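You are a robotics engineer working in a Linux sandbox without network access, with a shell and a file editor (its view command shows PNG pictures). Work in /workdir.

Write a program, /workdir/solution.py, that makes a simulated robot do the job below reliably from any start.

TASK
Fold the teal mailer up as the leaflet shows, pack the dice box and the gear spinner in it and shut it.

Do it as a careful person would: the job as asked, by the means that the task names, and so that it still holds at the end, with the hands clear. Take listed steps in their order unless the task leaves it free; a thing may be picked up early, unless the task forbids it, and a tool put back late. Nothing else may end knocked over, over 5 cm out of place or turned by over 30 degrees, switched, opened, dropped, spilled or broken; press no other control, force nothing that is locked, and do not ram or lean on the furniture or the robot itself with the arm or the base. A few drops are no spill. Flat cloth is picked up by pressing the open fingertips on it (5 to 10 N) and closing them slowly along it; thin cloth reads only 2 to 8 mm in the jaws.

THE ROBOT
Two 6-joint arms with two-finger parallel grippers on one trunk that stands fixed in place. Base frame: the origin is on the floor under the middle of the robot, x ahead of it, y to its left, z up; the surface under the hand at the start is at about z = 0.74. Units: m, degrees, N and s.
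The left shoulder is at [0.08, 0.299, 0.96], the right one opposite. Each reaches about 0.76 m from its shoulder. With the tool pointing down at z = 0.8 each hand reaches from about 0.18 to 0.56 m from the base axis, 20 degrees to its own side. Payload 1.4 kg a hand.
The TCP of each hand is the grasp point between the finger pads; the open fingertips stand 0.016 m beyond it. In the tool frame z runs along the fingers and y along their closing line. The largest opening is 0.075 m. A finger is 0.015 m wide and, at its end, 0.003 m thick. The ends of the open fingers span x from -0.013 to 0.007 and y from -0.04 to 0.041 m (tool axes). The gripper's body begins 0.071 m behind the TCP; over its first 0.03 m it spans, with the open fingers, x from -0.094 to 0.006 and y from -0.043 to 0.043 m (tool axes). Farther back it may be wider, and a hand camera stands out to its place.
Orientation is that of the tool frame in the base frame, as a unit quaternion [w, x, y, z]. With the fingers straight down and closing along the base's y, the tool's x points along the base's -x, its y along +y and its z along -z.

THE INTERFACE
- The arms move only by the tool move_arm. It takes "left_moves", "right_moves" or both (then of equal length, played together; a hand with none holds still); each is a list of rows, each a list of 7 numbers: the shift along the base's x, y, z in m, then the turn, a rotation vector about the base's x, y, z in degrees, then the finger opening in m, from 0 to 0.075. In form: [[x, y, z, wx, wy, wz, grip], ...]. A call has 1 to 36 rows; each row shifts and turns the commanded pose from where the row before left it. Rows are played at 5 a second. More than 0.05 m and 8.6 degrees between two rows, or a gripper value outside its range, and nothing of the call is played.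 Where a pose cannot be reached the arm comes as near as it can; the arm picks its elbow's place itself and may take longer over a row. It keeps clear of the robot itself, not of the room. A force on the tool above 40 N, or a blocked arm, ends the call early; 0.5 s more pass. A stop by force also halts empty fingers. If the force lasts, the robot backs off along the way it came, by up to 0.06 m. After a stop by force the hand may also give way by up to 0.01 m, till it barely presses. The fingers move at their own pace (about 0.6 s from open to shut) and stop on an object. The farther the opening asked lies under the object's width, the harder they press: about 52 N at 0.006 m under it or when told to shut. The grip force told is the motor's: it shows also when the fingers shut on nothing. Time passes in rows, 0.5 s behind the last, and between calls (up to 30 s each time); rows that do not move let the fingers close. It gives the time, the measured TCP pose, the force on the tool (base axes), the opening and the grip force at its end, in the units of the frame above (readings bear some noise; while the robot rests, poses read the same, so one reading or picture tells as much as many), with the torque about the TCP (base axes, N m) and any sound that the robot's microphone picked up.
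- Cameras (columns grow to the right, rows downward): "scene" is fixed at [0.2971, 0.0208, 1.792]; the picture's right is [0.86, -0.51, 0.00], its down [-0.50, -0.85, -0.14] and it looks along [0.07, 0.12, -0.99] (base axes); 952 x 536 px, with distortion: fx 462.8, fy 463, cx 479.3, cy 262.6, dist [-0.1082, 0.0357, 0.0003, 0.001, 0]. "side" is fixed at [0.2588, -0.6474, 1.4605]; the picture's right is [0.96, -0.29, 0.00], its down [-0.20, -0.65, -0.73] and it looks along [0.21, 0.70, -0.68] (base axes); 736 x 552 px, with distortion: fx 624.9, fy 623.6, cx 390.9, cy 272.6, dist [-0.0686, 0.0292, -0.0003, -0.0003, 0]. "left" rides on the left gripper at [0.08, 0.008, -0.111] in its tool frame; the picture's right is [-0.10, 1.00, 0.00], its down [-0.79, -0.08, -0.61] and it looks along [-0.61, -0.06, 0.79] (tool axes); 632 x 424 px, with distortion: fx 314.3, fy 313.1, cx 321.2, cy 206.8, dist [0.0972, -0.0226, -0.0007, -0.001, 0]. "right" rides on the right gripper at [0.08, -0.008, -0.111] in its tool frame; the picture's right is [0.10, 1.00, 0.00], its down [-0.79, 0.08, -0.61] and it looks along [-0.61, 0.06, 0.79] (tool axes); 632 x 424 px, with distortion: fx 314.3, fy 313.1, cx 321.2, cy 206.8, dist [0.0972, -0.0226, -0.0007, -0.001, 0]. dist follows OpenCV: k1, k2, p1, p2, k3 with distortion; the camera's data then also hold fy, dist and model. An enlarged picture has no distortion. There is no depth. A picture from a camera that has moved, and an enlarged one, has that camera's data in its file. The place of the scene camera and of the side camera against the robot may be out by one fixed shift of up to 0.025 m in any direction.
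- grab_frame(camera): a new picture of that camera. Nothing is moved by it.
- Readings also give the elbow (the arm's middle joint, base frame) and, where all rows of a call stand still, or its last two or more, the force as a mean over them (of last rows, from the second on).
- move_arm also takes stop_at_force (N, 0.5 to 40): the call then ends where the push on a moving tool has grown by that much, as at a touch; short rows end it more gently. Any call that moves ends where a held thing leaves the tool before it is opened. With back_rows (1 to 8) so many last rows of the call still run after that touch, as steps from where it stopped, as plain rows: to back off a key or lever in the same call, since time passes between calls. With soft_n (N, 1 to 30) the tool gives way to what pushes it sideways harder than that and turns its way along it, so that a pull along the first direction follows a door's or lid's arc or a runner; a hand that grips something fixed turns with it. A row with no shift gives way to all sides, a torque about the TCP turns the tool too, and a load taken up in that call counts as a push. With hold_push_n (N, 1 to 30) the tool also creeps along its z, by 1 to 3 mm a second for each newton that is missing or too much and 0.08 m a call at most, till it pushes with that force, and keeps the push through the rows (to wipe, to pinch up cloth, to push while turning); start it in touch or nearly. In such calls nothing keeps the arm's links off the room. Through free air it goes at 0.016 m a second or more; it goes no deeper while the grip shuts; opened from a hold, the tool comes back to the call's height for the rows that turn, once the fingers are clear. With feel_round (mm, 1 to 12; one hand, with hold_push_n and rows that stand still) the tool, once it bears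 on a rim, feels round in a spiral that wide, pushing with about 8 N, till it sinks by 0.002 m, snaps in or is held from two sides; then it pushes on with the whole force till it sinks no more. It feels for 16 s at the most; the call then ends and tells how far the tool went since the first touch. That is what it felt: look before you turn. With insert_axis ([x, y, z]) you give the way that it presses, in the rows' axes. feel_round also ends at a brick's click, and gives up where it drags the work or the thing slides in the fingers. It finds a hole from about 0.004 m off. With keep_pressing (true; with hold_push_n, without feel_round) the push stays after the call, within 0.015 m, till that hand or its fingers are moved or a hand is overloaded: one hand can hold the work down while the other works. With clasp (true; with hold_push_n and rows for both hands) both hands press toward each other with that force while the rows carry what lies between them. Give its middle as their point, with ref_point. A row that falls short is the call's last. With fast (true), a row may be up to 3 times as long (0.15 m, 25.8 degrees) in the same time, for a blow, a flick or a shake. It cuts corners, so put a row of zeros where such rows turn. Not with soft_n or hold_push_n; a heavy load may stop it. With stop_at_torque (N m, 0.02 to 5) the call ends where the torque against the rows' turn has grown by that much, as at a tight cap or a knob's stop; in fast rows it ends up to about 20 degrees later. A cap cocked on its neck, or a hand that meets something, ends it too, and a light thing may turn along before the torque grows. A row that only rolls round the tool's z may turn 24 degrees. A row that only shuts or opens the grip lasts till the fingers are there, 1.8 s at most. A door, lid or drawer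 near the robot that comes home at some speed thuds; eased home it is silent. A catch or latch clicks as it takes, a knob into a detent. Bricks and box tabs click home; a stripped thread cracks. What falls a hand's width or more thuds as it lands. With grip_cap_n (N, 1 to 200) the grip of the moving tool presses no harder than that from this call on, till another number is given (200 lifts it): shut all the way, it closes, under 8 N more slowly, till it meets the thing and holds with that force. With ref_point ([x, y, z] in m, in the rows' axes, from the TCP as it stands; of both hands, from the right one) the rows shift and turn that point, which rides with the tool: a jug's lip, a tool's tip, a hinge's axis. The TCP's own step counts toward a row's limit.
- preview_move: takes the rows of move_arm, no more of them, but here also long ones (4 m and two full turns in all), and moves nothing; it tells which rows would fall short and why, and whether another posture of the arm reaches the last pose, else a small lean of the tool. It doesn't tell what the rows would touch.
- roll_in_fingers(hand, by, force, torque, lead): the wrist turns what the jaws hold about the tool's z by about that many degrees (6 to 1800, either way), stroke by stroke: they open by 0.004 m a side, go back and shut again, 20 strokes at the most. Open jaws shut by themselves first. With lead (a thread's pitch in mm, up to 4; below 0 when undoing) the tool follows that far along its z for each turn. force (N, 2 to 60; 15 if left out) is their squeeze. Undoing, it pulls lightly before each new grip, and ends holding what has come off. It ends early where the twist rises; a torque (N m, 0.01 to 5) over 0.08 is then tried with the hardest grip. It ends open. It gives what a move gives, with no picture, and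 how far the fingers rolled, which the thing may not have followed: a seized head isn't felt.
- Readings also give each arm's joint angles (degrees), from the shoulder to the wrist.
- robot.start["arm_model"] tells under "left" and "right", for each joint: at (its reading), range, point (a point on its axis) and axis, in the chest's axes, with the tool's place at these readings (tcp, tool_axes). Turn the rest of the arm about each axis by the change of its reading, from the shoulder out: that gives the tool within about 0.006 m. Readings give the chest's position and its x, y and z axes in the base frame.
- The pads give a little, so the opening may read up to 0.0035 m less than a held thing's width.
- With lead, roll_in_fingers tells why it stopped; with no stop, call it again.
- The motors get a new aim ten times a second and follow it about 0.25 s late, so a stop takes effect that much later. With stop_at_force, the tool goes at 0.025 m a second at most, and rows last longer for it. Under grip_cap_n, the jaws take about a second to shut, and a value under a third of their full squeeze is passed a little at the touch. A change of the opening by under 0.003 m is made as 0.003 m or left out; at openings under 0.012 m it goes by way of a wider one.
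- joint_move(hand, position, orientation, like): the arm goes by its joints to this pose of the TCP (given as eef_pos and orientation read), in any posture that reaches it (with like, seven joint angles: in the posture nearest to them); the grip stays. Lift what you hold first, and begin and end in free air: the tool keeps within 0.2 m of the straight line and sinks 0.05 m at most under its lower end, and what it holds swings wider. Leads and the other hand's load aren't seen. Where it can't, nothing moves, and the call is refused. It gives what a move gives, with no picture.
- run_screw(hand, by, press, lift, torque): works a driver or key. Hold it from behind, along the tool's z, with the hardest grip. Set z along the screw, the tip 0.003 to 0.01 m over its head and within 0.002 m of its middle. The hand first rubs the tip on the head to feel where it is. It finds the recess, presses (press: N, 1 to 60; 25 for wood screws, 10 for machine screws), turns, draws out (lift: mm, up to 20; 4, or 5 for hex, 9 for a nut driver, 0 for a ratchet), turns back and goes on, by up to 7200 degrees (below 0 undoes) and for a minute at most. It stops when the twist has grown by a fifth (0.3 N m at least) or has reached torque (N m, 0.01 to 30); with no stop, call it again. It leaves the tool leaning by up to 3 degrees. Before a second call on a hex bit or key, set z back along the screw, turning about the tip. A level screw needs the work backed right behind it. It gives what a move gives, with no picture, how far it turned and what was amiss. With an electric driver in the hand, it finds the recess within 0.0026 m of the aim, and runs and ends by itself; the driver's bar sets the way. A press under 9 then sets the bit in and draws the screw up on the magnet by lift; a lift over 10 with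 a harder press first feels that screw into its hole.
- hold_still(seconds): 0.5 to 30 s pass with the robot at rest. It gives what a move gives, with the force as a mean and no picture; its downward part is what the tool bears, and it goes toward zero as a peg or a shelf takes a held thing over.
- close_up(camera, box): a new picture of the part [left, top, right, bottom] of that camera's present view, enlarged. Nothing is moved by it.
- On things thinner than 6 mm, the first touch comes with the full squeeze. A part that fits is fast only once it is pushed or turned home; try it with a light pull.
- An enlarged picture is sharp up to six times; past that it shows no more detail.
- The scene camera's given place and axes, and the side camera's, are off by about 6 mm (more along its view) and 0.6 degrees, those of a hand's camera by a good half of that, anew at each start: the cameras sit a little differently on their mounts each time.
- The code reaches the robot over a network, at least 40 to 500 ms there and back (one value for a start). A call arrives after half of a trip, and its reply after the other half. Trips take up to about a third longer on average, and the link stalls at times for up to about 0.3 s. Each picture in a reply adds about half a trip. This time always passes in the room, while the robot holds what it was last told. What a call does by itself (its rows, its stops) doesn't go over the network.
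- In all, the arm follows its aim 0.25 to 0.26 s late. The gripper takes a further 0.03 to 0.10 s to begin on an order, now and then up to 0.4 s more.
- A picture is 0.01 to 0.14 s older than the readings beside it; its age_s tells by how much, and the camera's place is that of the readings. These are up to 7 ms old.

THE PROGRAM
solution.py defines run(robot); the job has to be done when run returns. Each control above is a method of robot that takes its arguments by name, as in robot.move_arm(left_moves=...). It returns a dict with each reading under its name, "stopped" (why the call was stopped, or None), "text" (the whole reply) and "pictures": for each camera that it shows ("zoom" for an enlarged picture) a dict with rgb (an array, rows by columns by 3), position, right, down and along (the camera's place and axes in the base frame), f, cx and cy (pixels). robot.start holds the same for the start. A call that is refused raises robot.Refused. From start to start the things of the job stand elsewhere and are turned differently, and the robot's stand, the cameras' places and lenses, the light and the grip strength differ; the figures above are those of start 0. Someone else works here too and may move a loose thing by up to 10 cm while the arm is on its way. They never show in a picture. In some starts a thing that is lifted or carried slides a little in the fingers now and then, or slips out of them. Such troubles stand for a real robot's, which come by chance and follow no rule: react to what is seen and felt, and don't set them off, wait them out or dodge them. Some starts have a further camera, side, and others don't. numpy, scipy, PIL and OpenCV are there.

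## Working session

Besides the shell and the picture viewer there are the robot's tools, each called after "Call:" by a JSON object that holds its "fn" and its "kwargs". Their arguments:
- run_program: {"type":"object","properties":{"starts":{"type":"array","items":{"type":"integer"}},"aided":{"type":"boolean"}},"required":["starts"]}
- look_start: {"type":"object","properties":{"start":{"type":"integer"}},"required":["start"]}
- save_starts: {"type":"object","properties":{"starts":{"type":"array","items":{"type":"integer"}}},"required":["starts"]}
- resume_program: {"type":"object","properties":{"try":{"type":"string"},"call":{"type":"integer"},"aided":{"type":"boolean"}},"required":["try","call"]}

Start 0 reads:
time: 0.0
left_eef_pos: [0.3788, 0.2842, 0.9531]
left_orientation: [0.003, 0.0, 1.0, 0.003]
left_force: [0.1, -0.1, 0.0]
left_ft_torque: [0.0, 0.01, -0.03]
left_width: 0.0751
left_gripper_force: 0.1
left_joint angles: [2.7, 19.9, 0.0, 87.2, 72.6, 90.5, 2.7]
left_elbow: [0.1702, 0.2951, 1.2079]
right_eef_pos: [0.268, -0.059, 0.9862]
right_orientation: [0.005, -0.001, 1.0, 0.001]
right_force: [0.5, -0.5, 0.8]
right_ft_torque: [0.0, -0.02, 0.0]
right_width: 0.0751
right_gripper_force: 0.1
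right_joint angles: [43.9, 16.4, 0.0, 84.2, 78.9, 90.4, 43.9]
right_elbow: [0.128, -0.2339, 1.213]
chest position: [-0.0, 0.0, 0.9599]
chest axes: [[1.0, -0.0002, 0.0], [0.0002, 1.0, 0.0], [0.0, 0.0, 1.0]]
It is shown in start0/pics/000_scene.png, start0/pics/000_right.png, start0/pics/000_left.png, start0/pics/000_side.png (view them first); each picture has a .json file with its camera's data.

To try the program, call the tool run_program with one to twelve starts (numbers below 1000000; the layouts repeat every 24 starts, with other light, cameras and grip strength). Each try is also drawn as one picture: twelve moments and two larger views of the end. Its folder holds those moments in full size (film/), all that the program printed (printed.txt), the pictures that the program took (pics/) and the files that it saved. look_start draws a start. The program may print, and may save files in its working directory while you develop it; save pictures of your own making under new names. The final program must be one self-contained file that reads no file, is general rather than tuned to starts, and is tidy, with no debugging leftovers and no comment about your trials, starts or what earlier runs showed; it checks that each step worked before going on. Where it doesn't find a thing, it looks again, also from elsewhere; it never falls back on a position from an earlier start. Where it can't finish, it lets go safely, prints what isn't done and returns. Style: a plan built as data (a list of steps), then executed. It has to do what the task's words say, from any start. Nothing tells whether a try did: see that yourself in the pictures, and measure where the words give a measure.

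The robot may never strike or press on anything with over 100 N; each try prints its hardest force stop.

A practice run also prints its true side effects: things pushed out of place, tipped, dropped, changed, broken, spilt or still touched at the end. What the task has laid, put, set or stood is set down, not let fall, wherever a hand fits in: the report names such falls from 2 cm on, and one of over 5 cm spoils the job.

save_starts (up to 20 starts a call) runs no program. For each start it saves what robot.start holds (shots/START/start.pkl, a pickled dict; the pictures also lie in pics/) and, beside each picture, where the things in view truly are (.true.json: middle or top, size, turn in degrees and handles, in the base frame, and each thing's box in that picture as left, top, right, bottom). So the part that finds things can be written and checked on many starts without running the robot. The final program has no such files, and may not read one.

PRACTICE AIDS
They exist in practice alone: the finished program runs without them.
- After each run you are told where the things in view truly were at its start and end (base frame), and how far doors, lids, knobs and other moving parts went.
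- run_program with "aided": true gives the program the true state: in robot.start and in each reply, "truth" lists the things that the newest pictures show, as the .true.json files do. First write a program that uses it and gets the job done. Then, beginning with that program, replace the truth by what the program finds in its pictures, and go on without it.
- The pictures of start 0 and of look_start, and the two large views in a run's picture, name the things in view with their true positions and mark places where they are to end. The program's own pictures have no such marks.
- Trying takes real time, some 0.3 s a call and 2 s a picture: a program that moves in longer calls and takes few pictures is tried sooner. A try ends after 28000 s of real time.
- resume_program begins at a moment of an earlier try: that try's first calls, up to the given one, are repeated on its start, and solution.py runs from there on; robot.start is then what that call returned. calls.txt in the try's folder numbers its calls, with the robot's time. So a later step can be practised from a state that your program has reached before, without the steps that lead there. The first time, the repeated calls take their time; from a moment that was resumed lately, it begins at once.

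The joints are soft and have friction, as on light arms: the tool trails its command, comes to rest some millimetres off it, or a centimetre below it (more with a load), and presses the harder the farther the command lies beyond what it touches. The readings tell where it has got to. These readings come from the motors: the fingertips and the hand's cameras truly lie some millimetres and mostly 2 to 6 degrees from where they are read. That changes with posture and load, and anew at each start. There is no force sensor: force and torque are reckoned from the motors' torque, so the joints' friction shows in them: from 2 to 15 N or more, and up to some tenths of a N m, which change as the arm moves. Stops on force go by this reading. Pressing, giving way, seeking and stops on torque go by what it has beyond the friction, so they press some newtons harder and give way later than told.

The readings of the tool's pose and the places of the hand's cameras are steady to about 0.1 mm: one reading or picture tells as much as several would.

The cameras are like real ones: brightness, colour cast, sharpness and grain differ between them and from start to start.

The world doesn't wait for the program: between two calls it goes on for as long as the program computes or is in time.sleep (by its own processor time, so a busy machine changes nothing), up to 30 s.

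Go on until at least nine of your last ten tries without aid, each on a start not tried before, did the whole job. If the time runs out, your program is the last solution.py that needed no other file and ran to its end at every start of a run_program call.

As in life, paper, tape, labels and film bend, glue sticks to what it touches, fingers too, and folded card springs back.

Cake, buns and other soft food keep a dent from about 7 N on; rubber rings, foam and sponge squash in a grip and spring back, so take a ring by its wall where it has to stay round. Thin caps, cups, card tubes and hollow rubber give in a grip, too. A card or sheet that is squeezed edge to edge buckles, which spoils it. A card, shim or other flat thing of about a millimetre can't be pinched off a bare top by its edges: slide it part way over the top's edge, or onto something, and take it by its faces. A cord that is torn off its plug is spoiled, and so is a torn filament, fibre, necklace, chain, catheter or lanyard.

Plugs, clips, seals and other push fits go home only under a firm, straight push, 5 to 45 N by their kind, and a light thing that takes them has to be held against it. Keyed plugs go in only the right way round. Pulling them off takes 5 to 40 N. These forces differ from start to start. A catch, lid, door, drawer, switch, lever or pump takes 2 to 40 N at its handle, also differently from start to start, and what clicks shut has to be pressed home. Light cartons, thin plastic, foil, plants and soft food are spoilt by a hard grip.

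```bash
cd /workdir; ls -laR . | head -60; for f in start0/pics/*.json; do echo $f; cat $f; echo; done; nproc; free -g; python3 -c "import cv2, scipy, numpy; print(cv2.__version__, scipy.__version__, numpy.__version__)"; pip list 2>/dev/null
```

```text
.:
total 16
drwxr-xr-x  4 agent agent 4096 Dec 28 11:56 .
drwxr-xr-x 22 root  root  4096 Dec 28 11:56 ..
drwxr-xr-x  2 agent agent 4096 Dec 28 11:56 pics
drwxr-xr-x  3 agent agent 4096 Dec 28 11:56 start0

./pics:
total 8
drwxr-xr-x 2 agent agent 4096 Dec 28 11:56 .
drwxr-xr-x 4 agent agent 4096 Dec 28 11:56 ..

./start0:
total 12
drwxr-xr-x 3 agent agent 4096 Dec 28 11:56 .
drwxr-xr-x 4 agent agent 4096 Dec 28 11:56 ..
drwxr-xr-x 2 agent agent 4096 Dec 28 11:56 pics

./start0/pics:
total 2216
drwxr-xr-x 2 agent agent   4096 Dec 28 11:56 .
drwxr-xr-x 3 agent agent   4096 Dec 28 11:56 ..
-rw-r--r-- 1 agent agent    275 Jan  1  1970 000_left.json
-rw-r--r-- 1 agent agent 411532 Jan  1  1970 000_left.png
-rw-r--r-- 1 agent agent    277 Jan  1  1970 000_right.json
-rw-r--r-- 1 agent agent 406254 Jan  1  1970 000_right.png
-rw-r--r-- 1 agent agent    272 Jan  1  1970 000_scene.json
-rw-r--r-- 1 agent agent 809698 Jan  1  1970 000_scene.png
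-rw-r--r-- 1 agent agent    276 Jan  1  1970 000_side.json
-rw-r--r-- 1 agent agent 608285 Jan  1  1970 000_side.png
start0/pics/000_left.json
{"position": [0.2981, 0.2915, 1.064], "right": [0.0968, 0.9953, 0.0079], "down": [0.7834, -0.081, 0.6162], "along": [0.614, -0.0535, -0.7876], "f": 314.3, "cx": 321.2, "cy": 206.8, "fy": 313.1, "dist": [0.0972, -0.0226, -0.0007, -0.001, 0], "model": "radial", "age_s": 0.051}
start0/pics/000_right.json
{"position": [0.1865, -0.0679, 1.0967], "right": [-0.0995, 0.995, -0.0003], "down": [0.7798, 0.0781, 0.6212], "along": [0.618, 0.0615, -0.7837], "f": 314.3, "cx": 321.2, "cy": 206.8, "fy": 313.1, "dist": [0.0972, -0.0226, -0.0007, -0.001, 0], "model": "radial", "age_s": 0.045}
start0/pics/000_scene.json
{"position": [0.2971, 0.0208, 1.792], "right": [0.861, -0.5085, 0.0], "down": [-0.5038, -0.853, -0.1365], "along": [0.0694, 0.1176, -0.9906], "f": 462.8, "cx": 479.3, "cy": 262.6, "fy": 463.0, "dist": [-0.1082, 0.0357, 0.0003, 0.001, 0], "model": "radial", "age_s": 0.047}
start0/pics/000_side.json
{"position": [0.2588, -0.6474, 1.4605], "right": [0.9567, -0.291, 0.0], "down": [-0.199, -0.6544, -0.7295], "along": [0.2123, 0.6979, -0.684], "f": 624.9, "cx": 390.9, "cy": 272.6, "fy": 623.6, "dist": [-0.0686, 0.0292, -0.0003, -0.0003, 0], "model": "radial", "age_s": 0.055}
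2
               total        used        free      shared  buff/cache   available
Mem:               3           0           3           0           0           3
Swap:              0           0           0
4.12.0 1.16.1 2.3.5
```

View /workdir/start0/pics/000_scene.png

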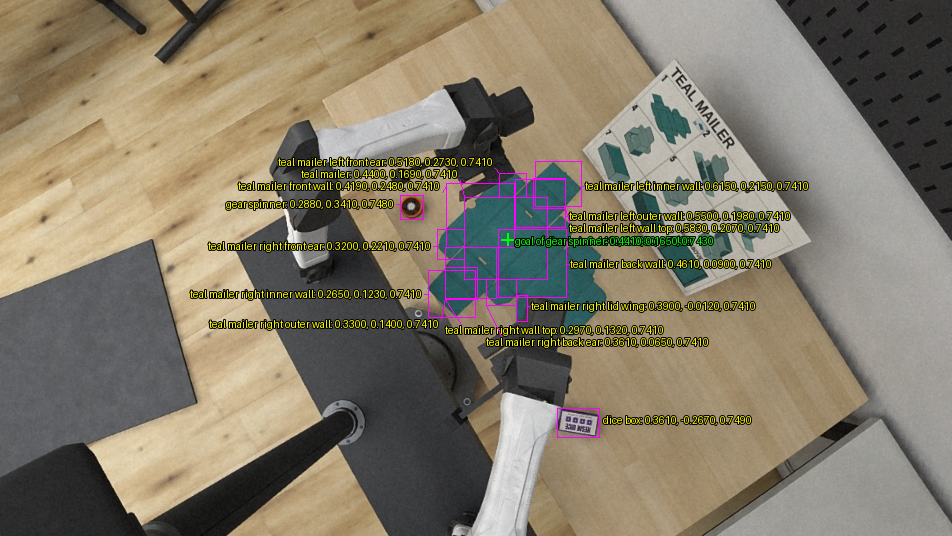

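View /workdir/start0/pics/000_side.png

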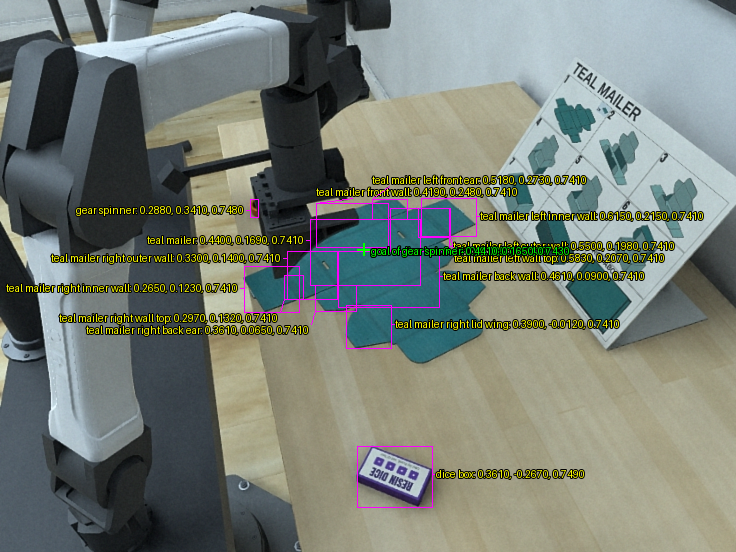

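View /workdir/start0/pics/000_left.png

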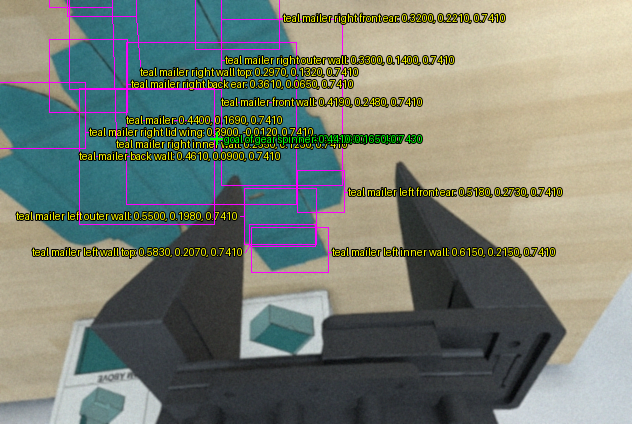

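View /workdir/start0/pics/000_right.png

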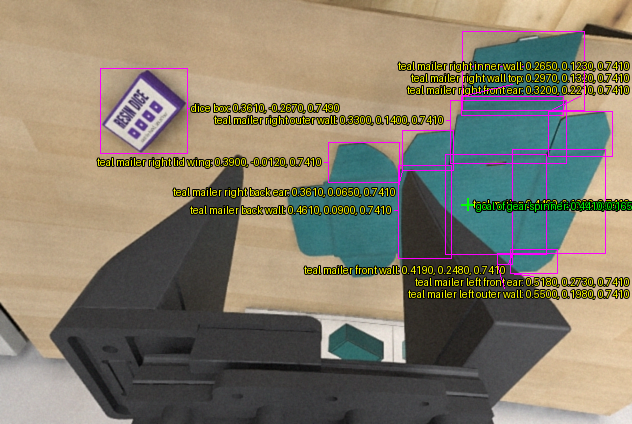

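Call:
{"fn": "save_starts", "kwargs": {"starts": [0,1,2,3,4,5,6,7,8,9,10,11,12,13,14,15,16,17,18,19]}}

```text
shots/0: start.pkl, pics/000_scene.true.json, pics/000_right.true.json, pics/000_left.true.json, pics/000_side.true.json
shots/1: start.pkl, pics/000_scene.true.json, pics/000_right.true.json, pics/000_left.true.json, pics/000_side.true.json
shots/2: start.pkl, pics/000_scene.true.json, pics/000_right.true.json, pics/000_left.true.json, pics/000_side.true.json
shots/3: start.pkl, pics/000_scene.true.json, pics/000_right.true.json, pics/000_left.true.json, pics/000_side.true.json
shots/4: start.pkl, pics/000_scene.true.json, pics/000_right.true.json, pics/000_left.true.json, pics/000_side.true.json
shots/5: start.pkl, pics/000_scene.true.json, pics/000_right.true.json, pics/000_left.true.json, pics/000_side.true.json
shots/6: start.pkl, pics/000_scene.true.json, pics/000_right.true.json, pics/000_left.true.json, pics/000_side.true.json
shots/7: start.pkl, pics/000_scene.true.json, pics/000_right.true.json, pics/000_left.true.json, pics/000_side.true.json
shots/8: start.pkl, pics/000_scene.true.json, pics/000_right.true.json, pics/000_left.true.json, pics/000_side.true.json
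shots/9: start.pkl, pics/000_scene.true.json, pics/000_right.true.json, pics/000_left.true.json, pics/000_side.true.json
shots/10: start.pkl, pics/000_scene.true.json, pics/000_right.true.json, pics/000_left.true.json, pics/000_side.true.json
shots/11: start.pkl, pics/000_scene.true.json, pics/000_right.true.json, pics/000_left.true.json, pics/000_side.true.json
shots/12: start.pkl, pics/000_scene.true.json, pics/000_right.true.json, pics/000_left.true.json, pics/000_side.true.json
shots/13: start.pkl, pics/000_scene.true.json, pics/000_right.true.json, pics/000_left.true.json, pics/000_side.true.json
shots/14: start.pkl, pics/000_scene.true.json, pics/000_right.true.json, pics/000_left.true.json, pics/000_side.true.json
shots/15: start.pkl, pics/000_scene.true.json, pics/000_right.true.json, pics/000_left.true.json, pics/000_side.true.json
shots/16: start.pkl, pics/000_scene.true.json, pics/000_right.true.json, pics/000_left.true.json, pics/000_side.true.json
shots/17: start.pkl, pics/000_scene.true.json, pics/000_right.true.json, pics/000_left.true.json, pics/000_side.true.json
shots/18: start.pkl, pics/000_scene.true.json, pics/000_right.true.json, pics/000_left.true.json, pics/000_side.true.json
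shots/19: start.pkl, pics/000_scene.true.json, pics/000_right.true.json, pics/000_left.true.json, pics/000_side.true.json
```

Call:
{"fn": "save_starts", "kwargs": {"starts": [20,21,22,23,24,25,26,27,28,29,30,31,32,33,34,35,36,37,38,39]}}

```text
shots/20: start.pkl, pics/000_scene.true.json, pics/000_right.true.json, pics/000_left.true.json, pics/000_side.true.json
shots/21: start.pkl, pics/000_scene.true.json, pics/000_right.true.json, pics/000_left.true.json, pics/000_side.true.json
shots/22: start.pkl, pics/000_scene.true.json, pics/000_right.true.json, pics/000_left.true.json, pics/000_side.true.json
shots/23: start.pkl, pics/000_scene.true.json, pics/000_right.true.json, pics/000_left.true.json, pics/000_side.true.json
shots/24: start.pkl, pics/000_scene.true.json, pics/000_right.true.json, pics/000_left.true.json, pics/000_side.true.json
shots/25: start.pkl, pics/000_scene.true.json, pics/000_right.true.json, pics/000_left.true.json, pics/000_side.true.json
shots/26: start.pkl, pics/000_scene.true.json, pics/000_right.true.json, pics/000_left.true.json, pics/000_side.true.json
shots/27: start.pkl, pics/000_scene.true.json, pics/000_right.true.json, pics/000_left.true.json, pics/000_side.true.json
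shots/28: start.pkl, pics/000_scene.true.json, pics/000_right.true.json, pics/000_left.true.json, pics/000_side.true.json
shots/29: start.pkl, pics/000_scene.true.json, pics/000_right.true.json, pics/000_left.true.json, pics/000_side.true.json
shots/30: start.pkl, pics/000_scene.true.json, pics/000_right.true.json, pics/000_left.true.json, pics/000_side.true.json
shots/31: start.pkl, pics/000_scene.true.json, pics/000_right.true.json, pics/000_left.true.json, pics/000_side.true.json
shots/32: start.pkl, pics/000_scene.true.json, pics/000_right.true.json, pics/000_left.true.json, pics/000_side.true.json
shots/33: start.pkl, pics/000_scene.true.json, pics/000_right.true.json, pics/000_left.true.json, pics/000_side.true.json
shots/34: start.pkl, pics/000_scene.true.json, pics/000_right.true.json, pics/000_left.true.json, pics/000_side.true.json
shots/35: start.pkl, pics/000_scene.true.json, pics/000_right.true.json, pics/000_left.true.json, pics/000_side.true.json
shots/36: start.pkl, pics/000_scene.true.json, pics/000_right.true.json, pics/000_left.true.json, pics/000_side.true.json
shots/37: start.pkl, pics/000_scene.true.json, pics/000_right.true.json, pics/000_left.true.json, pics/000_side.true.json
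shots/38: start.pkl, pics/000_scene.true.json, pics/000_right.true.json, pics/000_left.true.json, pics/000_side.true.json
shots/39: start.pkl, pics/000_scene.true.json, pics/000_right.true.json, pics/000_left.true.json, pics/000_side.true.json
```

```bash
cd /workdir; ls shots/0 shots/0/pics; cat shots/0/pics/000_scene.true.json; echo; python3 -c "
import pickle, pprint
s=pickle.load(open('shots/0/start.pkl','rb'))
for k,v in s.items():
    if k=='pictures':
        for c,p in v.items(): print(c,{a:(b.shape if a=='rgb' else b) for a,b in p.items()})
    else: print(k, ':', end=' '); pprint.pprint(v, width=200)
"
```

```text
shots/0:
pics
start.pkl

shots/0/pics:
000_left.json
000_left.png
000_left.true.json
000_right.json
000_right.png
000_right.true.json
000_scene.json
000_scene.png
000_scene.true.json
000_side.json
000_side.png
000_side.true.json
{"time_s": 0.0, "things": [{"name": "teal mailer", "centre": [0.44, 0.169, 0.741], "size": [0.166, 0.103, 0.003], "yaw": -165.0, "tilt": 0, "foot_top_z": [0.74, 0.743], "box": [464, 197, 547, 279]}, {"name": "dice box", "centre": [0.361, -0.267, 0.749], "size": [0.084, 0.046, 0.018], "yaw": 139.0, "tilt": 0, "foot_top_z": [0.74, 0.758], "box": [557, 408, 599, 437]}, {"name": "teal mailer inside", "top": [0.441, 0.165, 0.743], "size": [0.122, 0.076], "yaw": -165.0}, {"name": "gear spinner", "centre": [0.288, 0.341, 0.748], "size": [0.052, 0.052, 0.016], "yaw": 146.0, "tilt": 0, "foot_top_z": [0.74, 0.756], "box": [400, 195, 423, 219]}, {"name": "teal mailer front wall", "centre": [0.419, 0.248, 0.741], "moves": "turns", "axis": [0.97, 0.26, 0.0], "pivot": [0.427, 0.219, 0.741], "now": 0.0, "shut_open": [90.0, 0.0], "box": [446, 183, 514, 247]}, {"name": "teal mailer right front ear", "centre": [0.32, 0.221, 0.741], "handles":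 [[0.305, 0.213, 0.741]], "moves": "turns", "axis": [-0.26, 0.97, 0.0], "pivot": [0.342, 0.229, 0.741], "now": -0.0, "shut_open": [90.0, 0.0], "box": [437, 229, 464, 259]}, {"name": "teal mailer left front ear", "centre": [0.518, 0.273, 0.741], "handles": [[0.536, 0.274, 0.741]], "moves": "turns", "axis": [0.26, -0.97, 0.0], "pivot": [0.496, 0.27, 0.741], "now": -0.0, "shut_open": [90.0, 0.0], "box": [499, 173, 526, 197]}, {"name": "teal mailer right outer wall", "centre": [0.33, 0.14, 0.741], "moves": "turns", "axis": [-0.26, 0.97, 0.0], "pivot": [0.359, 0.148, 0.741], "now": -0.0, "shut_open": [90.0, 0.0], "box": [445, 247, 496, 298]}, {"name": "teal mailer right wall top", "centre": [0.297, 0.132, 0.741], "moves": "turns", "axis": [-0.26, 0.97, 0.0], "pivot": [0.3, 0.132, 0.741], "now": -0.0, "shut_open": [90.0, 0.0], "box": [445, 267, 477, 299]}, {"name": "teal mailer right lid wing", "centre": [0.39, -0.012, 0.741], "handles": [[0.372, -0.027, 0.741]], "moves": "turns", "axis": [-0.26, 0.97, 0.0], "pivot": [0.411, -0.005, 0.741], "now": 0.0, "shut_open": [90.0, 0.0], "box": [516, 295, 527, 321]}, {"name": "teal mailer left outer wall", "centre": [0.55, 0.198, 0.741], "moves": "turns", "axis": [0.26, -0.97, 0.0], "pivot": [0.52, 0.19, 0.741], "now": -0.0, "shut_open": [90.0, 0.0], "box": [515, 179, 565, 227]}, {"name": "teal mailer right inner wall", "centre": [0.265, 0.123, 0.741], "handles": [[0.243, 0.117, 0.741]], "moves": "turns", "axis": [-0.26, 0.97, 0.0], "pivot": [0.294, 0.131, 0.741], "now": -0.0, "shut_open": [90.0, 0.0], "box": [428, 270, 475, 317]}, {"name": "teal mailer right back ear", "centre": [0.361, 0.065, 0.741], "handles": [[0.344, 0.065, 0.741]], "moves": "turns", "axis": [-0.26, 0.97, 0.0], "pivot": [0.384, 0.069, 0.741], "now": 0.0, "shut_open":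 [90.0, 0.0], "box": [486, 279, 516, 305]}, {"name": "teal mailer back wall", "centre": [0.461, 0.09, 0.741], "moves": "turns", "axis": [-0.97, -0.26, 0.0], "pivot": [0.453, 0.119, 0.741], "now": -0.0, "shut_open": [90.0, 0.0], "box": [498, 229, 566, 297]}, {"name": "teal mailer left wall top", "centre": [0.583, 0.207, 0.741], "moves": "turns", "axis": [0.26, -0.97, 0.0], "pivot": [0.579, 0.206, 0.741], "now": -0.0, "shut_open": [90.0, 0.0], "box": [533, 178, 565, 208]}, {"name": "teal mailer left inner wall", "centre": [0.615, 0.215, 0.741], "handles": [[0.636, 0.221, 0.741]], "moves": "turns", "axis": [0.26, -0.97, 0.0], "pivot": [0.586, 0.208, 0.741], "now": -0.0, "shut_open": [90.0, 0.0], "box": [535, 161, 581, 206]}]}
stopped : None
text : ('time: 0.0\n'
 'left_eef_pos: [0.3788, 0.2842, 0.9531]\n'
 'left_orientation: [0.003, 0.0, 1.0, 0.003]\n'
 'left_force: [0.1, -0.1, 0.0]\n'
 'left_ft_torque: [0.0, 0.01, -0.03]\n'
 'left_width: 0.0751\n'
 'left_gripper_force: 0.1\n'
 'left_joint angles: [2.7, 19.9, 0.0, 87.2, 72.6, 90.5, 2.7]\n'
 'left_elbow: [0.1702, 0.2951, 1.2079]\n'
 'right_eef_pos: [0.268, -0.059, 0.9862]\n'
 'right_orientation: [0.005, -0.001, 1.0, 0.001]\n'
 'right_force: [0.5, -0.5, 0.8]\n'
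 'right_ft_torque: [0.0, -0.02, 0.0]\n'
 'right_width: 0.0751\n'
 'right_gripper_force: 0.1\n'
 'right_joint angles: [43.9, 16.4, 0.0, 84.2, 78.9, 90.4, 43.9]\n'
 'right_elbow: [0.128, -0.2339, 1.213]\n'
 'chest position: [-0.0, 0.0, 0.9599]\n'
 'chest axes: [[1.0, -0.0002, 0.0], [0.0002, 1.0, 0.0], [0.0, 0.0, 1.0]]')
time : 0.0
left_eef_pos : [0.3788, 0.2842, 0.9531]
left_orientation : [0.003, 0.0, 1.0, 0.003]
left_force : [0.1, -0.1, 0.0]
left_ft_torque : [0.0, 0.01, -0.03]
left_width : 0.0751
left_gripper_force : 0.1
left_joint angles : [2.7, 19.9, 0.0, 87.2, 72.6, 90.5, 2.7]
left_elbow : [0.1702, 0.2951, 1.2079]
right_eef_pos : [0.268, -0.059, 0.9862]
right_orientation : [0.005, -0.001, 1.0, 0.001]
right_force : [0.5, -0.5, 0.8]
right_ft_torque : [0.0, -0.02, 0.0]
right_width : 0.0751
right_gripper_force : 0.1
right_joint angles : [43.9, 16.4, 0.0, 84.2, 78.9, 90.4, 43.9]
right_elbow : [0.128, -0.2339, 1.213]
chest position : [-0.0, 0.0, 0.9599]
chest axes : [[1.0, -0.0002, 0.0], [0.0002, 1.0, 0.0], [0.0, 0.0, 1.0]]
scene {'position': array([0.2971, 0.0208, 1.792 ]), 'right': array([ 0.861 , -0.5085,  0.    ]), 'down': array([-0.5038, -0.853 , -0.1365]), 'along': array([ 0.0694,  0.1176, -0.9906]), 'f': 462.8, 'cx': 479.3, 'cy': 262.6, 'fy': 463.0, 'dist': array([-0.1082,  0.0357,  0.0003,  0.001 ,  0.    ]), 'model': 'radial', 'age_s': 0.047, 'rgb': (536, 952, 3)}
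right {'position': array([ 0.1865, -0.0679,  1.0967]), 'right': array([-9.95e-02,  9.95e-01, -3.00e-04]), 'down': array([0.7798, 0.0781, 0.6212]), 'along': array([ 0.618 ,  0.0615, -0.7837]), 'f': 314.3, 'cx': 321.2, 'cy': 206.8, 'fy': 313.1, 'dist': array([ 0.0972, -0.0226, -0.0007, -0.001 ,  0.    ]), 'model': 'radial', 'age_s': 0.045, 'rgb': (424, 632, 3)}
left {'position': array([0.2981, 0.2915, 1.064 ]), 'right': array([0.0968, 0.9953, 0.0079]), 'down': array([ 0.7834, -0.081 ,  0.6162]), 'along': array([ 0.614 , -0.0535, -0.7876]), 'f': 314.3, 'cx': 321.2, 'cy': 206.8, 'fy': 313.1, 'dist': array([ 0.0972, -0.0226, -0.0007, -0.001 ,  0.    ]), 'model': 'radial', 'age_s': 0.051, 'rgb': (424, 632, 3)}
side {'position': array([ 0.2588, -0.6474,  1.4605]), 'right': array([ 0.9567, -0.291 ,  0.    ]), 'down': array([-0.199 , -0.6544, -0.7295]), 'along': array([ 0.2123,  0.6979, -0.684 ]), 'f': 624.9, 'cx': 390.9, 'cy': 272.6, 'fy': 623.6, 'dist': array([-0.0686,  0.0292, -0.0003, -0.0003,  0.    ]), 'model': 'radial', 'age_s': 0.055, 'rgb': (552, 736, 3)}
arm_model : {'left': {'at': [2.69, 19.89, 0.0, 87.15, 72.63, 90.45, 2.69],
          'axis': [[0.0, 0.0, -1.0], [0.047, 0.9989, 0.0], [0.0, 0.0, 0.0], [0.047, 0.9989, 0.0], [0.047, 0.9989, 0.0], [0.9989, -0.047, 0.0056], [-0.0059, -0.0076, 1.0]],
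          'point': [[0.06, 0.3, -0.0409], [0.08, 0.299, 0.0], [0.08, 0.299, 0.0], [0.1697, 0.2948, 0.2482], [0.4213, 0.283, 0.2338], [0.4611, 0.2811, 0.16], [0.4219, 0.2833, 0.1245]],
          'range': [[-148.0, 173.0], [-88.0, 118.0], [0.0, 0.0], [2.0, 175.0], [-88.0, 88.0], [2.0, 178.0], [-118.0, 118.0]],
          'slides': [False, False, False, False, False, False, False],
          'tcp': [0.3787, 0.2843, -0.0068],
          'tool_axes': [[-1.0, 0.0, -0.0059], [0.0, 1.0, 0.0076], [0.0059, 0.0076, -1.0]]},
 'right': {'at': [43.94, 16.43, 0.0, 84.18, 78.89, 90.39, 43.85],
           'axis': [[0.0, 0.0, 1.0], [-0.6939, 0.7201, 0.0], [0.0, 0.0, 0.0], [-0.6939, 0.7201, 0.0], [-0.6939, 0.7201, 0.0], [-0.72, -0.6939, -0.0087], [0.0111, 0.0011, -0.9999]],
           'point': [[0.06, -0.3, -0.0409], [0.0744, -0.2861, 0.0], [0.0744, -0.2861, 0.0], [0.1282, -0.2343, 0.2532], [0.3095, -0.0595, 0.2671], [0.3384, -0.0317, 0.1934], [0.3104, -0.059, 0.1578]],
           'range': [[-148.0, 173.0], [-88.0, 118.0], [0.0, 0.0], [2.0, 175.0], [-88.0, 88.0], [2.0, 178.0], [-118.0, 118.0]],
           'slides': [False, False, False, False, False, False, False],
           'tcp': [0.2678, -0.059, 0.0263],
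           'tool_axes': [[-0.9999, -0.0015, -0.0111], [-0.0015, 1.0, 0.0011], [0.0111, 0.0011, -0.9999]]}}
```

```bash
cd /workdir; mkdir -p tmp; cat > tmp/montage.py <<'E'
import pickle, cv2, numpy as np, json
for cam in ['scene']:
  for k in range(4):
    ims=[]
    for s in range(k*6,k*6+6):
        d=pickle.load(open(f'shots/{s}/start.pkl','rb'))
        im=d['pictures'][cam]['rgb'][:,:,::-1].copy()
        im=cv2.resize(im,(952,536))
        cv2.putText(im,str(s),(10,30),0,1,(0,0,255),2)
        ims.append(im)
    m=np.vstack([np.hstack(ims[i:i+2]) for i in (0,2,4)])
    cv2.imwrite(f'tmp/m_{cam}_{k}.png',m)
for s in range(40):
    d=pickle.load(open(f'shots/{s}/start.pkl','rb'))
    T={}
    for c in d['pictures']:
        for t in json.load(open(f'shots/{s}/pics/000_{c}.true.json'))['things']: T[t['name']]=t
    print(s, list(d['pictures']), d['pictures']['scene']['rgb'].shape, np.round(d['pictures']['scene']['position'],2))
    for n,t in T.items():
        if 'size' in t: print('    ',n,t.get('centre',t.get('top')),t['size'],t['yaw'])
E
python3 tmp/montage.py
```

```text
0 ['scene', 'right', 'left', 'side'] (536, 952, 3) [0.3  0.02 1.79]
     teal mailer [0.44, 0.169, 0.741] [0.166, 0.103, 0.003] -165.0
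     dice box [0.361, -0.267, 0.749] [0.084, 0.046, 0.018] 139.0
     teal mailer inside [0.441, 0.165, 0.743] [0.122, 0.076] -165.0
     gear spinner [0.288, 0.341, 0.748] [0.052, 0.052, 0.016] 146.0
1 ['scene', 'right', 'left', 'side'] (536, 952, 3) [0.25 0.09 1.82]
     teal mailer [0.463, 0.024, 0.741] [0.166, 0.103, 0.003] -43.0
     dice box [0.417, -0.259, 0.749] [0.084, 0.046, 0.018] 50.0
     teal mailer inside [0.466, 0.027, 0.743] [0.122, 0.076] -43.0
     gear spinner [0.497, 0.301, 0.748] [0.052, 0.052, 0.016] -79.0
2 ['scene', 'right', 'left', 'side'] (536, 952, 3) [ 0.06 -0.11  1.71]
     teal mailer [0.337, -0.048, 0.741] [0.166, 0.103, 0.003] -93.0
     dice box [0.4, -0.302, 0.749] [0.084, 0.046, 0.018] 66.0
     teal mailer inside [0.341, -0.048, 0.743] [0.122, 0.076] -93.0
     gear spinner [0.258, 0.259, 0.748] [0.052, 0.052, 0.016] -150.0
3 ['scene', 'right', 'left', 'side'] (536, 952, 3) [ 0.51 -0.16  1.84]
     teal mailer [0.394, -0.114, 0.741] [0.166, 0.103, 0.003] -21.0
     dice box [0.349, -0.495, 0.749] [0.084, 0.046, 0.018] 150.0
     teal mailer inside [0.396, -0.11, 0.743] [0.122, 0.076] -21.0
     gear spinner [0.383, 0.191, 0.748] [0.052, 0.052, 0.016] -100.0
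4 ['scene', 'right', 'left', 'side'] (536, 952, 3) [ 0.28 -0.38  1.75]
     teal mailer [0.479, -0.07, 0.741] [0.166, 0.103, 0.003] -35.0
     dice box [0.435, -0.306, 0.749] [0.084, 0.046, 0.018] -131.0
     teal mailer inside [0.481, -0.067, 0.743] [0.122, 0.076] -35.0
     gear spinner [0.339, 0.243, 0.748] [0.052, 0.052, 0.016] 61.0
5 ['scene', 'right', 'left', 'side'] (536, 952, 3) [ 0.72 -0.05  1.76]
     teal mailer [0.438, 0.014, 0.741] [0.166, 0.103, 0.003] -119.0
     dice box [0.403, -0.302, 0.749] [0.084, 0.046, 0.018] -179.0
     teal mailer inside [0.442, 0.012, 0.743] [0.122, 0.076] -119.0
     gear spinner [0.409, 0.218, 0.748] [0.052, 0.052, 0.016] -177.0
6 ['scene', 'right', 'left', 'side'] (536, 952, 3) [ 0.59 -0.02  1.78]
     teal mailer [0.41, 0.023, 0.741] [0.166, 0.103, 0.003] -26.0
     dice box [0.319, -0.272, 0.749] [0.084, 0.046, 0.018] -147.0
     teal mailer inside [0.412, 0.027, 0.743] [0.122, 0.076] -26.0
     gear spinner [0.432, 0.367, 0.748] [0.052, 0.052, 0.016] -152.0
7 ['scene', 'right', 'left', 'side'] (536, 952, 3) [ 0.12 -0.05  1.75]
     teal mailer [0.334, 0.163, 0.741] [0.166, 0.103, 0.003] -91.0
     dice box [0.385, -0.165, 0.749] [0.084, 0.046, 0.018] 68.0
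     teal mailer inside [0.338, 0.163, 0.743] [0.122, 0.076] -91.0
     gear spinner [0.331, 0.441, 0.748] [0.052, 0.052, 0.016] 15.0
8 ['scene', 'right', 'left', 'side'] (536, 952, 3) [ 0.27 -0.02  1.74]
     teal mailer [0.357, 0.067, 0.741] [0.166, 0.103, 0.003] -69.0
     dice box [0.428, -0.211, 0.749] [0.084, 0.046, 0.018] 52.0
     teal mailer inside [0.36, 0.068, 0.743] [0.122, 0.076] -69.0
     gear spinner [0.301, 0.348, 0.748] [0.052, 0.052, 0.016] 7.0
9 ['scene', 'right', 'left', 'side'] (536, 952, 3) [ 0.06 -0.19  2.03]
     teal mailer [0.321, 0.06, 0.741] [0.166, 0.103, 0.003] -52.0
     dice box [0.41, -0.234, 0.749] [0.084, 0.046, 0.018] 31.0
     teal mailer inside [0.325, 0.062, 0.743] [0.122, 0.076] -52.0
     gear spinner [0.432, 0.424, 0.748] [0.052, 0.052, 0.016] 50.0
10 ['scene', 'right', 'left', 'side'] (536, 952, 3) [0.36 0.07 1.87]
     teal mailer [0.475, 0.115, 0.741] [0.166, 0.103, 0.003] -91.0
     dice box [0.457, -0.217, 0.749] [0.084, 0.046, 0.018] -162.0
     teal mailer inside [0.479, 0.115, 0.743] [0.122, 0.076] -91.0
     gear spinner [0.638, 0.357, 0.748] [0.052, 0.052, 0.016] -172.0
11 ['scene', 'right', 'left', 'side'] (536, 952, 3) [ 0.63 -0.27  1.7 ]
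     teal mailer [0.5, 0.029, 0.741] [0.166, 0.103, 0.003] -3.0
     dice box [0.413, -0.27, 0.749] [0.084, 0.046, 0.018] -66.0
     teal mailer inside [0.5, 0.033, 0.743] [0.122, 0.076] -3.0
     gear spinner [0.453, 0.357, 0.748] [0.052, 0.052, 0.016] 97.0
12 ['scene', 'right', 'left', 'side'] (536, 952, 3) [0.14 0.03 1.8 ]
     teal mailer [0.489, -0.047, 0.741] [0.166, 0.103, 0.003] -84.0
     dice box [0.449, -0.359, 0.749] [0.084, 0.046, 0.018] 0.0
     teal mailer inside [0.493, -0.046, 0.743] [0.122, 0.076] -84.0
     gear spinner [0.61, 0.191, 0.748] [0.052, 0.052, 0.016] -107.0
13 ['scene', 'right', 'left', 'side'] (536, 952, 3) [ 0.16 -0.03  1.8 ]
     teal mailer [0.421, -0.161, 0.741] [0.166, 0.103, 0.003] -20.0
     dice box [0.353, -0.409, 0.749] [0.084, 0.046, 0.018] 31.0
     teal mailer inside [0.422, -0.158, 0.743] [0.122, 0.076] -20.0
     gear spinner [0.427, 0.224, 0.748] [0.052, 0.052, 0.016] 135.0
14 ['scene', 'right', 'left', 'side'] (536, 952, 3) [ 0.34 -0.08  1.86]
     teal mailer [0.452, 0.11, 0.741] [0.166, 0.103, 0.003] -114.0
     dice box [0.598, -0.222, 0.749] [0.084, 0.046, 0.018] -111.0
     teal mailer inside [0.455, 0.109, 0.743] [0.122, 0.076] -114.0
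     gear spinner [0.633, 0.317, 0.748] [0.052, 0.052, 0.016] -5.0
15 ['scene', 'right', 'left', 'side'] (536, 952, 3) [ 0.19 -0.04  1.78]
     teal mailer [0.321, -0.051, 0.741] [0.166, 0.103, 0.003] -64.0
     dice box [0.353, -0.302, 0.749] [0.084, 0.046, 0.018] -34.0
     teal mailer inside [0.324, -0.05, 0.743] [0.122, 0.076] -64.0
     gear spinner [0.441, 0.219, 0.748] [0.052, 0.052, 0.016] 166.0
16 ['scene', 'right', 'left', 'side'] (536, 952, 3) [ 0.16 -0.04  1.74]
     teal mailer [0.352, 0.143, 0.741] [0.166, 0.103, 0.003] -150.0
     dice box [0.567, -0.178, 0.749] [0.084, 0.046, 0.018] 10.0
     teal mailer inside [0.354, 0.14, 0.743] [0.122, 0.076] -150.0
     gear spinner [0.394, 0.357, 0.748] [0.052, 0.052, 0.016] -152.0
17 ['scene', 'right', 'left', 'side'] (536, 952, 3) [0.14 0.33 2.09]
     teal mailer [0.516, -0.051, 0.741] [0.166, 0.103, 0.003] 23.0
     dice box [0.625, -0.344, 0.749] [0.084, 0.046, 0.018] -138.0
     teal mailer inside [0.514, -0.047, 0.743] [0.122, 0.076] 23.0
     gear spinner [0.529, 0.267, 0.748] [0.052, 0.052, 0.016] 42.0
18 ['scene', 'right', 'left', 'side'] (536, 952, 3) [ 0.31 -0.35  1.79]
     teal mailer [0.456, -0.049, 0.741] [0.166, 0.103, 0.003] -95.0
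     dice box [0.411, -0.341, 0.749] [0.084, 0.046, 0.018] 29.0
     teal mailer inside [0.46, -0.049, 0.743] [0.122, 0.076] -95.0
     gear spinner [0.363, 0.268, 0.748] [0.052, 0.052, 0.016] 172.0
19 ['scene', 'right', 'left', 'side'] (536, 952, 3) [ 0.16 -0.05  1.84]
     teal mailer [0.512, -0.184, 0.741] [0.166, 0.103, 0.003] 66.0
     dice box [0.615, -0.467, 0.749] [0.084, 0.046, 0.018] -5.0
     teal mailer inside [0.509, -0.183, 0.743] [0.122, 0.076] 66.0
     gear spinner [0.413, 0.067, 0.748] [0.052, 0.052, 0.016] -147.0
20 ['scene', 'right', 'left', 'side'] (536, 952, 3) [0.26 0.11 1.82]
     teal mailer [0.337, -0.017, 0.741] [0.166, 0.103, 0.003] -85.0
     dice box [0.276, -0.355, 0.749] [0.084, 0.046, 0.018] 45.0
     teal mailer inside [0.341, -0.016, 0.743] [0.122, 0.076] -85.0
     gear spinner [0.428, 0.367, 0.748] [0.052, 0.052, 0.016] 6.0
21 ['scene', 'right', 'left', 'side'] (536, 952, 3) [ 0.23 -0.02  1.81]
     teal mailer [0.399, 0.108, 0.741] [0.166, 0.103, 0.003] -150.0
     dice box [0.374, -0.306, 0.749] [0.084, 0.046, 0.018] 127.0
     teal mailer inside [0.401, 0.105, 0.743] [0.122, 0.076] -150.0
     gear spinner [0.504, 0.314, 0.748] [0.052, 0.052, 0.016] 175.0
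22 ['scene', 'right', 'left', 'side'] (536, 952, 3) [0.22 0.04 1.82]
     teal mailer [0.38, 0.037, 0.741] [0.166, 0.103, 0.003] -85.0
     dice box [0.351, -0.26, 0.749] [0.084, 0.046, 0.018] 95.0
     teal mailer inside [0.384, 0.037, 0.743] [0.122, 0.076] -85.0
     gear spinner [0.537, 0.261, 0.748] [0.052, 0.052, 0.016] 26.0
23 ['scene', 'right', 'left', 'side'] (536, 952, 3) [0.33 0.3  1.81]
     teal mailer [0.541, 0.095, 0.741] [0.166, 0.103, 0.003] 103.0
     dice box [0.408, -0.22, 0.749] [0.084, 0.046, 0.018] -172.0
     teal mailer inside [0.537, 0.094, 0.743] [0.122, 0.076] 103.0
     gear spinner [0.481, 0.411, 0.748] [0.052, 0.052, 0.016] -167.0
24 ['scene', 'right', 'left', 'side'] (536, 952, 3) [ 0.05 -0.19  2.08]
     teal mailer [0.44, 0.169, 0.741] [0.166, 0.103, 0.003] -165.0
     dice box [0.361, -0.267, 0.749] [0.084, 0.046, 0.018] 139.0
     teal mailer inside [0.441, 0.165, 0.743] [0.122, 0.076] -165.0
     gear spinner [0.288, 0.341, 0.748] [0.052, 0.052, 0.016] 146.0
25 ['scene', 'right', 'left', 'side'] (536, 952, 3) [0.32 0.34 1.67]
     teal mailer [0.463, 0.024, 0.741] [0.166, 0.103, 0.003] -43.0
     dice box [0.417, -0.258, 0.749] [0.084, 0.046, 0.018] 50.0
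     teal mailer inside [0.466, 0.027, 0.743] [0.122, 0.076] -43.0
     gear spinner [0.497, 0.301, 0.748] [0.052, 0.052, 0.016] -79.0
26 ['scene', 'right', 'left', 'side'] (536, 952, 3) [ 0.04 -0.17  2.07]
     teal mailer [0.337, -0.048, 0.741] [0.166, 0.103, 0.003] -93.0
     dice box [0.4, -0.302, 0.749] [0.084, 0.046, 0.018] 66.0
     teal mailer inside [0.341, -0.048, 0.743] [0.122, 0.076] -93.0
     gear spinner [0.258, 0.259, 0.748] [0.052, 0.052, 0.016] -150.0
27 ['scene', 'right', 'left', 'side'] (536, 952, 3) [ 0.04 -0.14  2.13]
     teal mailer [0.394, -0.114, 0.741] [0.166, 0.103, 0.003] -21.0
     dice box [0.349, -0.495, 0.749] [0.084, 0.046, 0.018] 150.0
     teal mailer inside [0.396, -0.11, 0.743] [0.122, 0.076] -21.0
     gear spinner [0.383, 0.191, 0.748] [0.052, 0.052, 0.016] -100.0
28 ['scene', 'right', 'left', 'side'] (536, 952, 3) [ 0.28 -0.23  1.73]
     teal mailer [0.479, -0.07, 0.741] [0.166, 0.103, 0.003] -35.0
     dice box [0.435, -0.306, 0.749] [0.084, 0.046, 0.018] -131.0
     teal mailer inside [0.481, -0.067, 0.743] [0.122, 0.076] -35.0
     gear spinner [0.339, 0.243, 0.748] [0.052, 0.052, 0.016] 61.0
29 ['scene', 'right', 'left', 'side'] (536, 952, 3) [0.43 0.14 1.76]
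     teal mailer [0.438, 0.014, 0.741] [0.166, 0.103, 0.003] -119.0
     dice box [0.403, -0.302, 0.749] [0.084, 0.046, 0.018] -179.0
     teal mailer inside [0.442, 0.012, 0.743] [0.122, 0.076] -119.0
     gear spinner [0.409, 0.218, 0.748] [0.052, 0.052, 0.016] -177.0
30 ['scene', 'right', 'left', 'side'] (536, 952, 3) [0.04 0.07 1.8 ]
     teal mailer [0.41, 0.023, 0.741] [0.166, 0.103, 0.003] -26.0
     dice box [0.319, -0.272, 0.749] [0.084, 0.046, 0.018] -147.0
     teal mailer inside [0.412, 0.027, 0.743] [0.122, 0.076] -26.0
     gear spinner [0.432, 0.367, 0.748] [0.052, 0.052, 0.016] -152.0
31 ['scene', 'right', 'left', 'side'] (536, 952, 3) [ 0.19 -0.15  1.74]
     teal mailer [0.334, 0.163, 0.741] [0.166, 0.103, 0.003] -91.0
     dice box [0.385, -0.165, 0.749] [0.084, 0.046, 0.018] 68.0
     teal mailer inside [0.338, 0.163, 0.743] [0.122, 0.076] -91.0
     gear spinner [0.331, 0.441, 0.748] [0.052, 0.052, 0.016] 15.0
32 ['scene', 'right', 'left', 'side'] (536, 952, 3) [ 0.14 -0.14  1.69]
     teal mailer [0.357, 0.067, 0.741] [0.166, 0.103, 0.003] -69.0
     dice box [0.428, -0.211, 0.749] [0.084, 0.046, 0.018] 52.0
     teal mailer inside [0.36, 0.068, 0.743] [0.122, 0.076] -69.0
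     gear spinner [0.301, 0.348, 0.748] [0.052, 0.052, 0.016] 7.0
33 ['scene', 'right', 'left', 'side'] (536, 952, 3) [ 0.03 -0.03  2.05]
     teal mailer [0.321, 0.06, 0.741] [0.166, 0.103, 0.003] -52.0
     dice box [0.41, -0.234, 0.749] [0.084, 0.046, 0.018] 31.0
     teal mailer inside [0.325, 0.062, 0.743] [0.122, 0.076] -52.0
     gear spinner [0.432, 0.424, 0.748] [0.052, 0.052, 0.016] 50.0
34 ['scene', 'right', 'left', 'side'] (536, 952, 3) [0.34 0.02 1.86]
     teal mailer [0.475, 0.115, 0.741] [0.166, 0.103, 0.003] -91.0
     dice box [0.457, -0.217, 0.749] [0.084, 0.046, 0.018] -162.0
     teal mailer inside [0.479, 0.115, 0.743] [0.122, 0.076] -91.0
     gear spinner [0.638, 0.357, 0.748] [0.052, 0.052, 0.016] -172.0
35 ['scene', 'right', 'left', 'side'] (536, 952, 3) [0.34 0.1  1.83]
     teal mailer [0.5, 0.029, 0.741] [0.166, 0.103, 0.003] -3.0
     dice box [0.413, -0.27, 0.749] [0.084, 0.046, 0.018] -66.0
     teal mailer inside [0.5, 0.033, 0.743] [0.122, 0.076] -3.0
     gear spinner [0.453, 0.357, 0.748] [0.052, 0.052, 0.016] 97.0
36 ['scene', 'right', 'left', 'side'] (536, 952, 3) [ 0.27 -0.04  1.82]
     teal mailer [0.489, -0.047, 0.741] [0.166, 0.103, 0.003] -84.0
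     dice box [0.449, -0.359, 0.749] [0.084, 0.046, 0.018] 0.0
     teal mailer inside [0.493, -0.046, 0.743] [0.122, 0.076] -84.0
     gear spinner [0.61, 0.191, 0.748] [0.052, 0.052, 0.016] -107.0
37 ['scene', 'right', 'left', 'side'] (536, 952, 3) [0.14 0.15 1.78]
     teal mailer [0.421, -0.161, 0.741] [0.166, 0.103, 0.003] -20.0
     dice box [0.353, -0.409, 0.749] [0.084, 0.046, 0.018] 31.0
     teal mailer inside [0.422, -0.158, 0.743] [0.122, 0.076] -20.0
     gear spinner [0.427, 0.224, 0.748] [0.052, 0.052, 0.016] 135.0
38 ['scene', 'right', 'left', 'side'] (536, 952, 3) [ 0.3  -0.26  1.81]
     teal mailer [0.452, 0.11, 0.741] [0.166, 0.103, 0.003] -114.0
     dice box [0.598, -0.222, 0.749] [0.084, 0.046, 0.018] -111.0
     teal mailer inside [0.455, 0.109, 0.743] [0.122, 0.076] -114.0
     gear spinner [0.633, 0.317, 0.748] [0.052, 0.052, 0.016] -5.0
39 ['scene', 'right', 'left', 'side'] (536, 952, 3) [ 0.37 -0.05  1.8 ]
     teal mailer [0.321, -0.051, 0.741] [0.166, 0.103, 0.003] -64.0
     dice box [0.353, -0.302, 0.749] [0.084, 0.046, 0.018] -34.0
     teal mailer inside [0.324, -0.05, 0.743] [0.122, 0.076] -64.0
     gear spinner [0.441, 0.219, 0.748] [0.052, 0.052, 0.016] 166.0
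```

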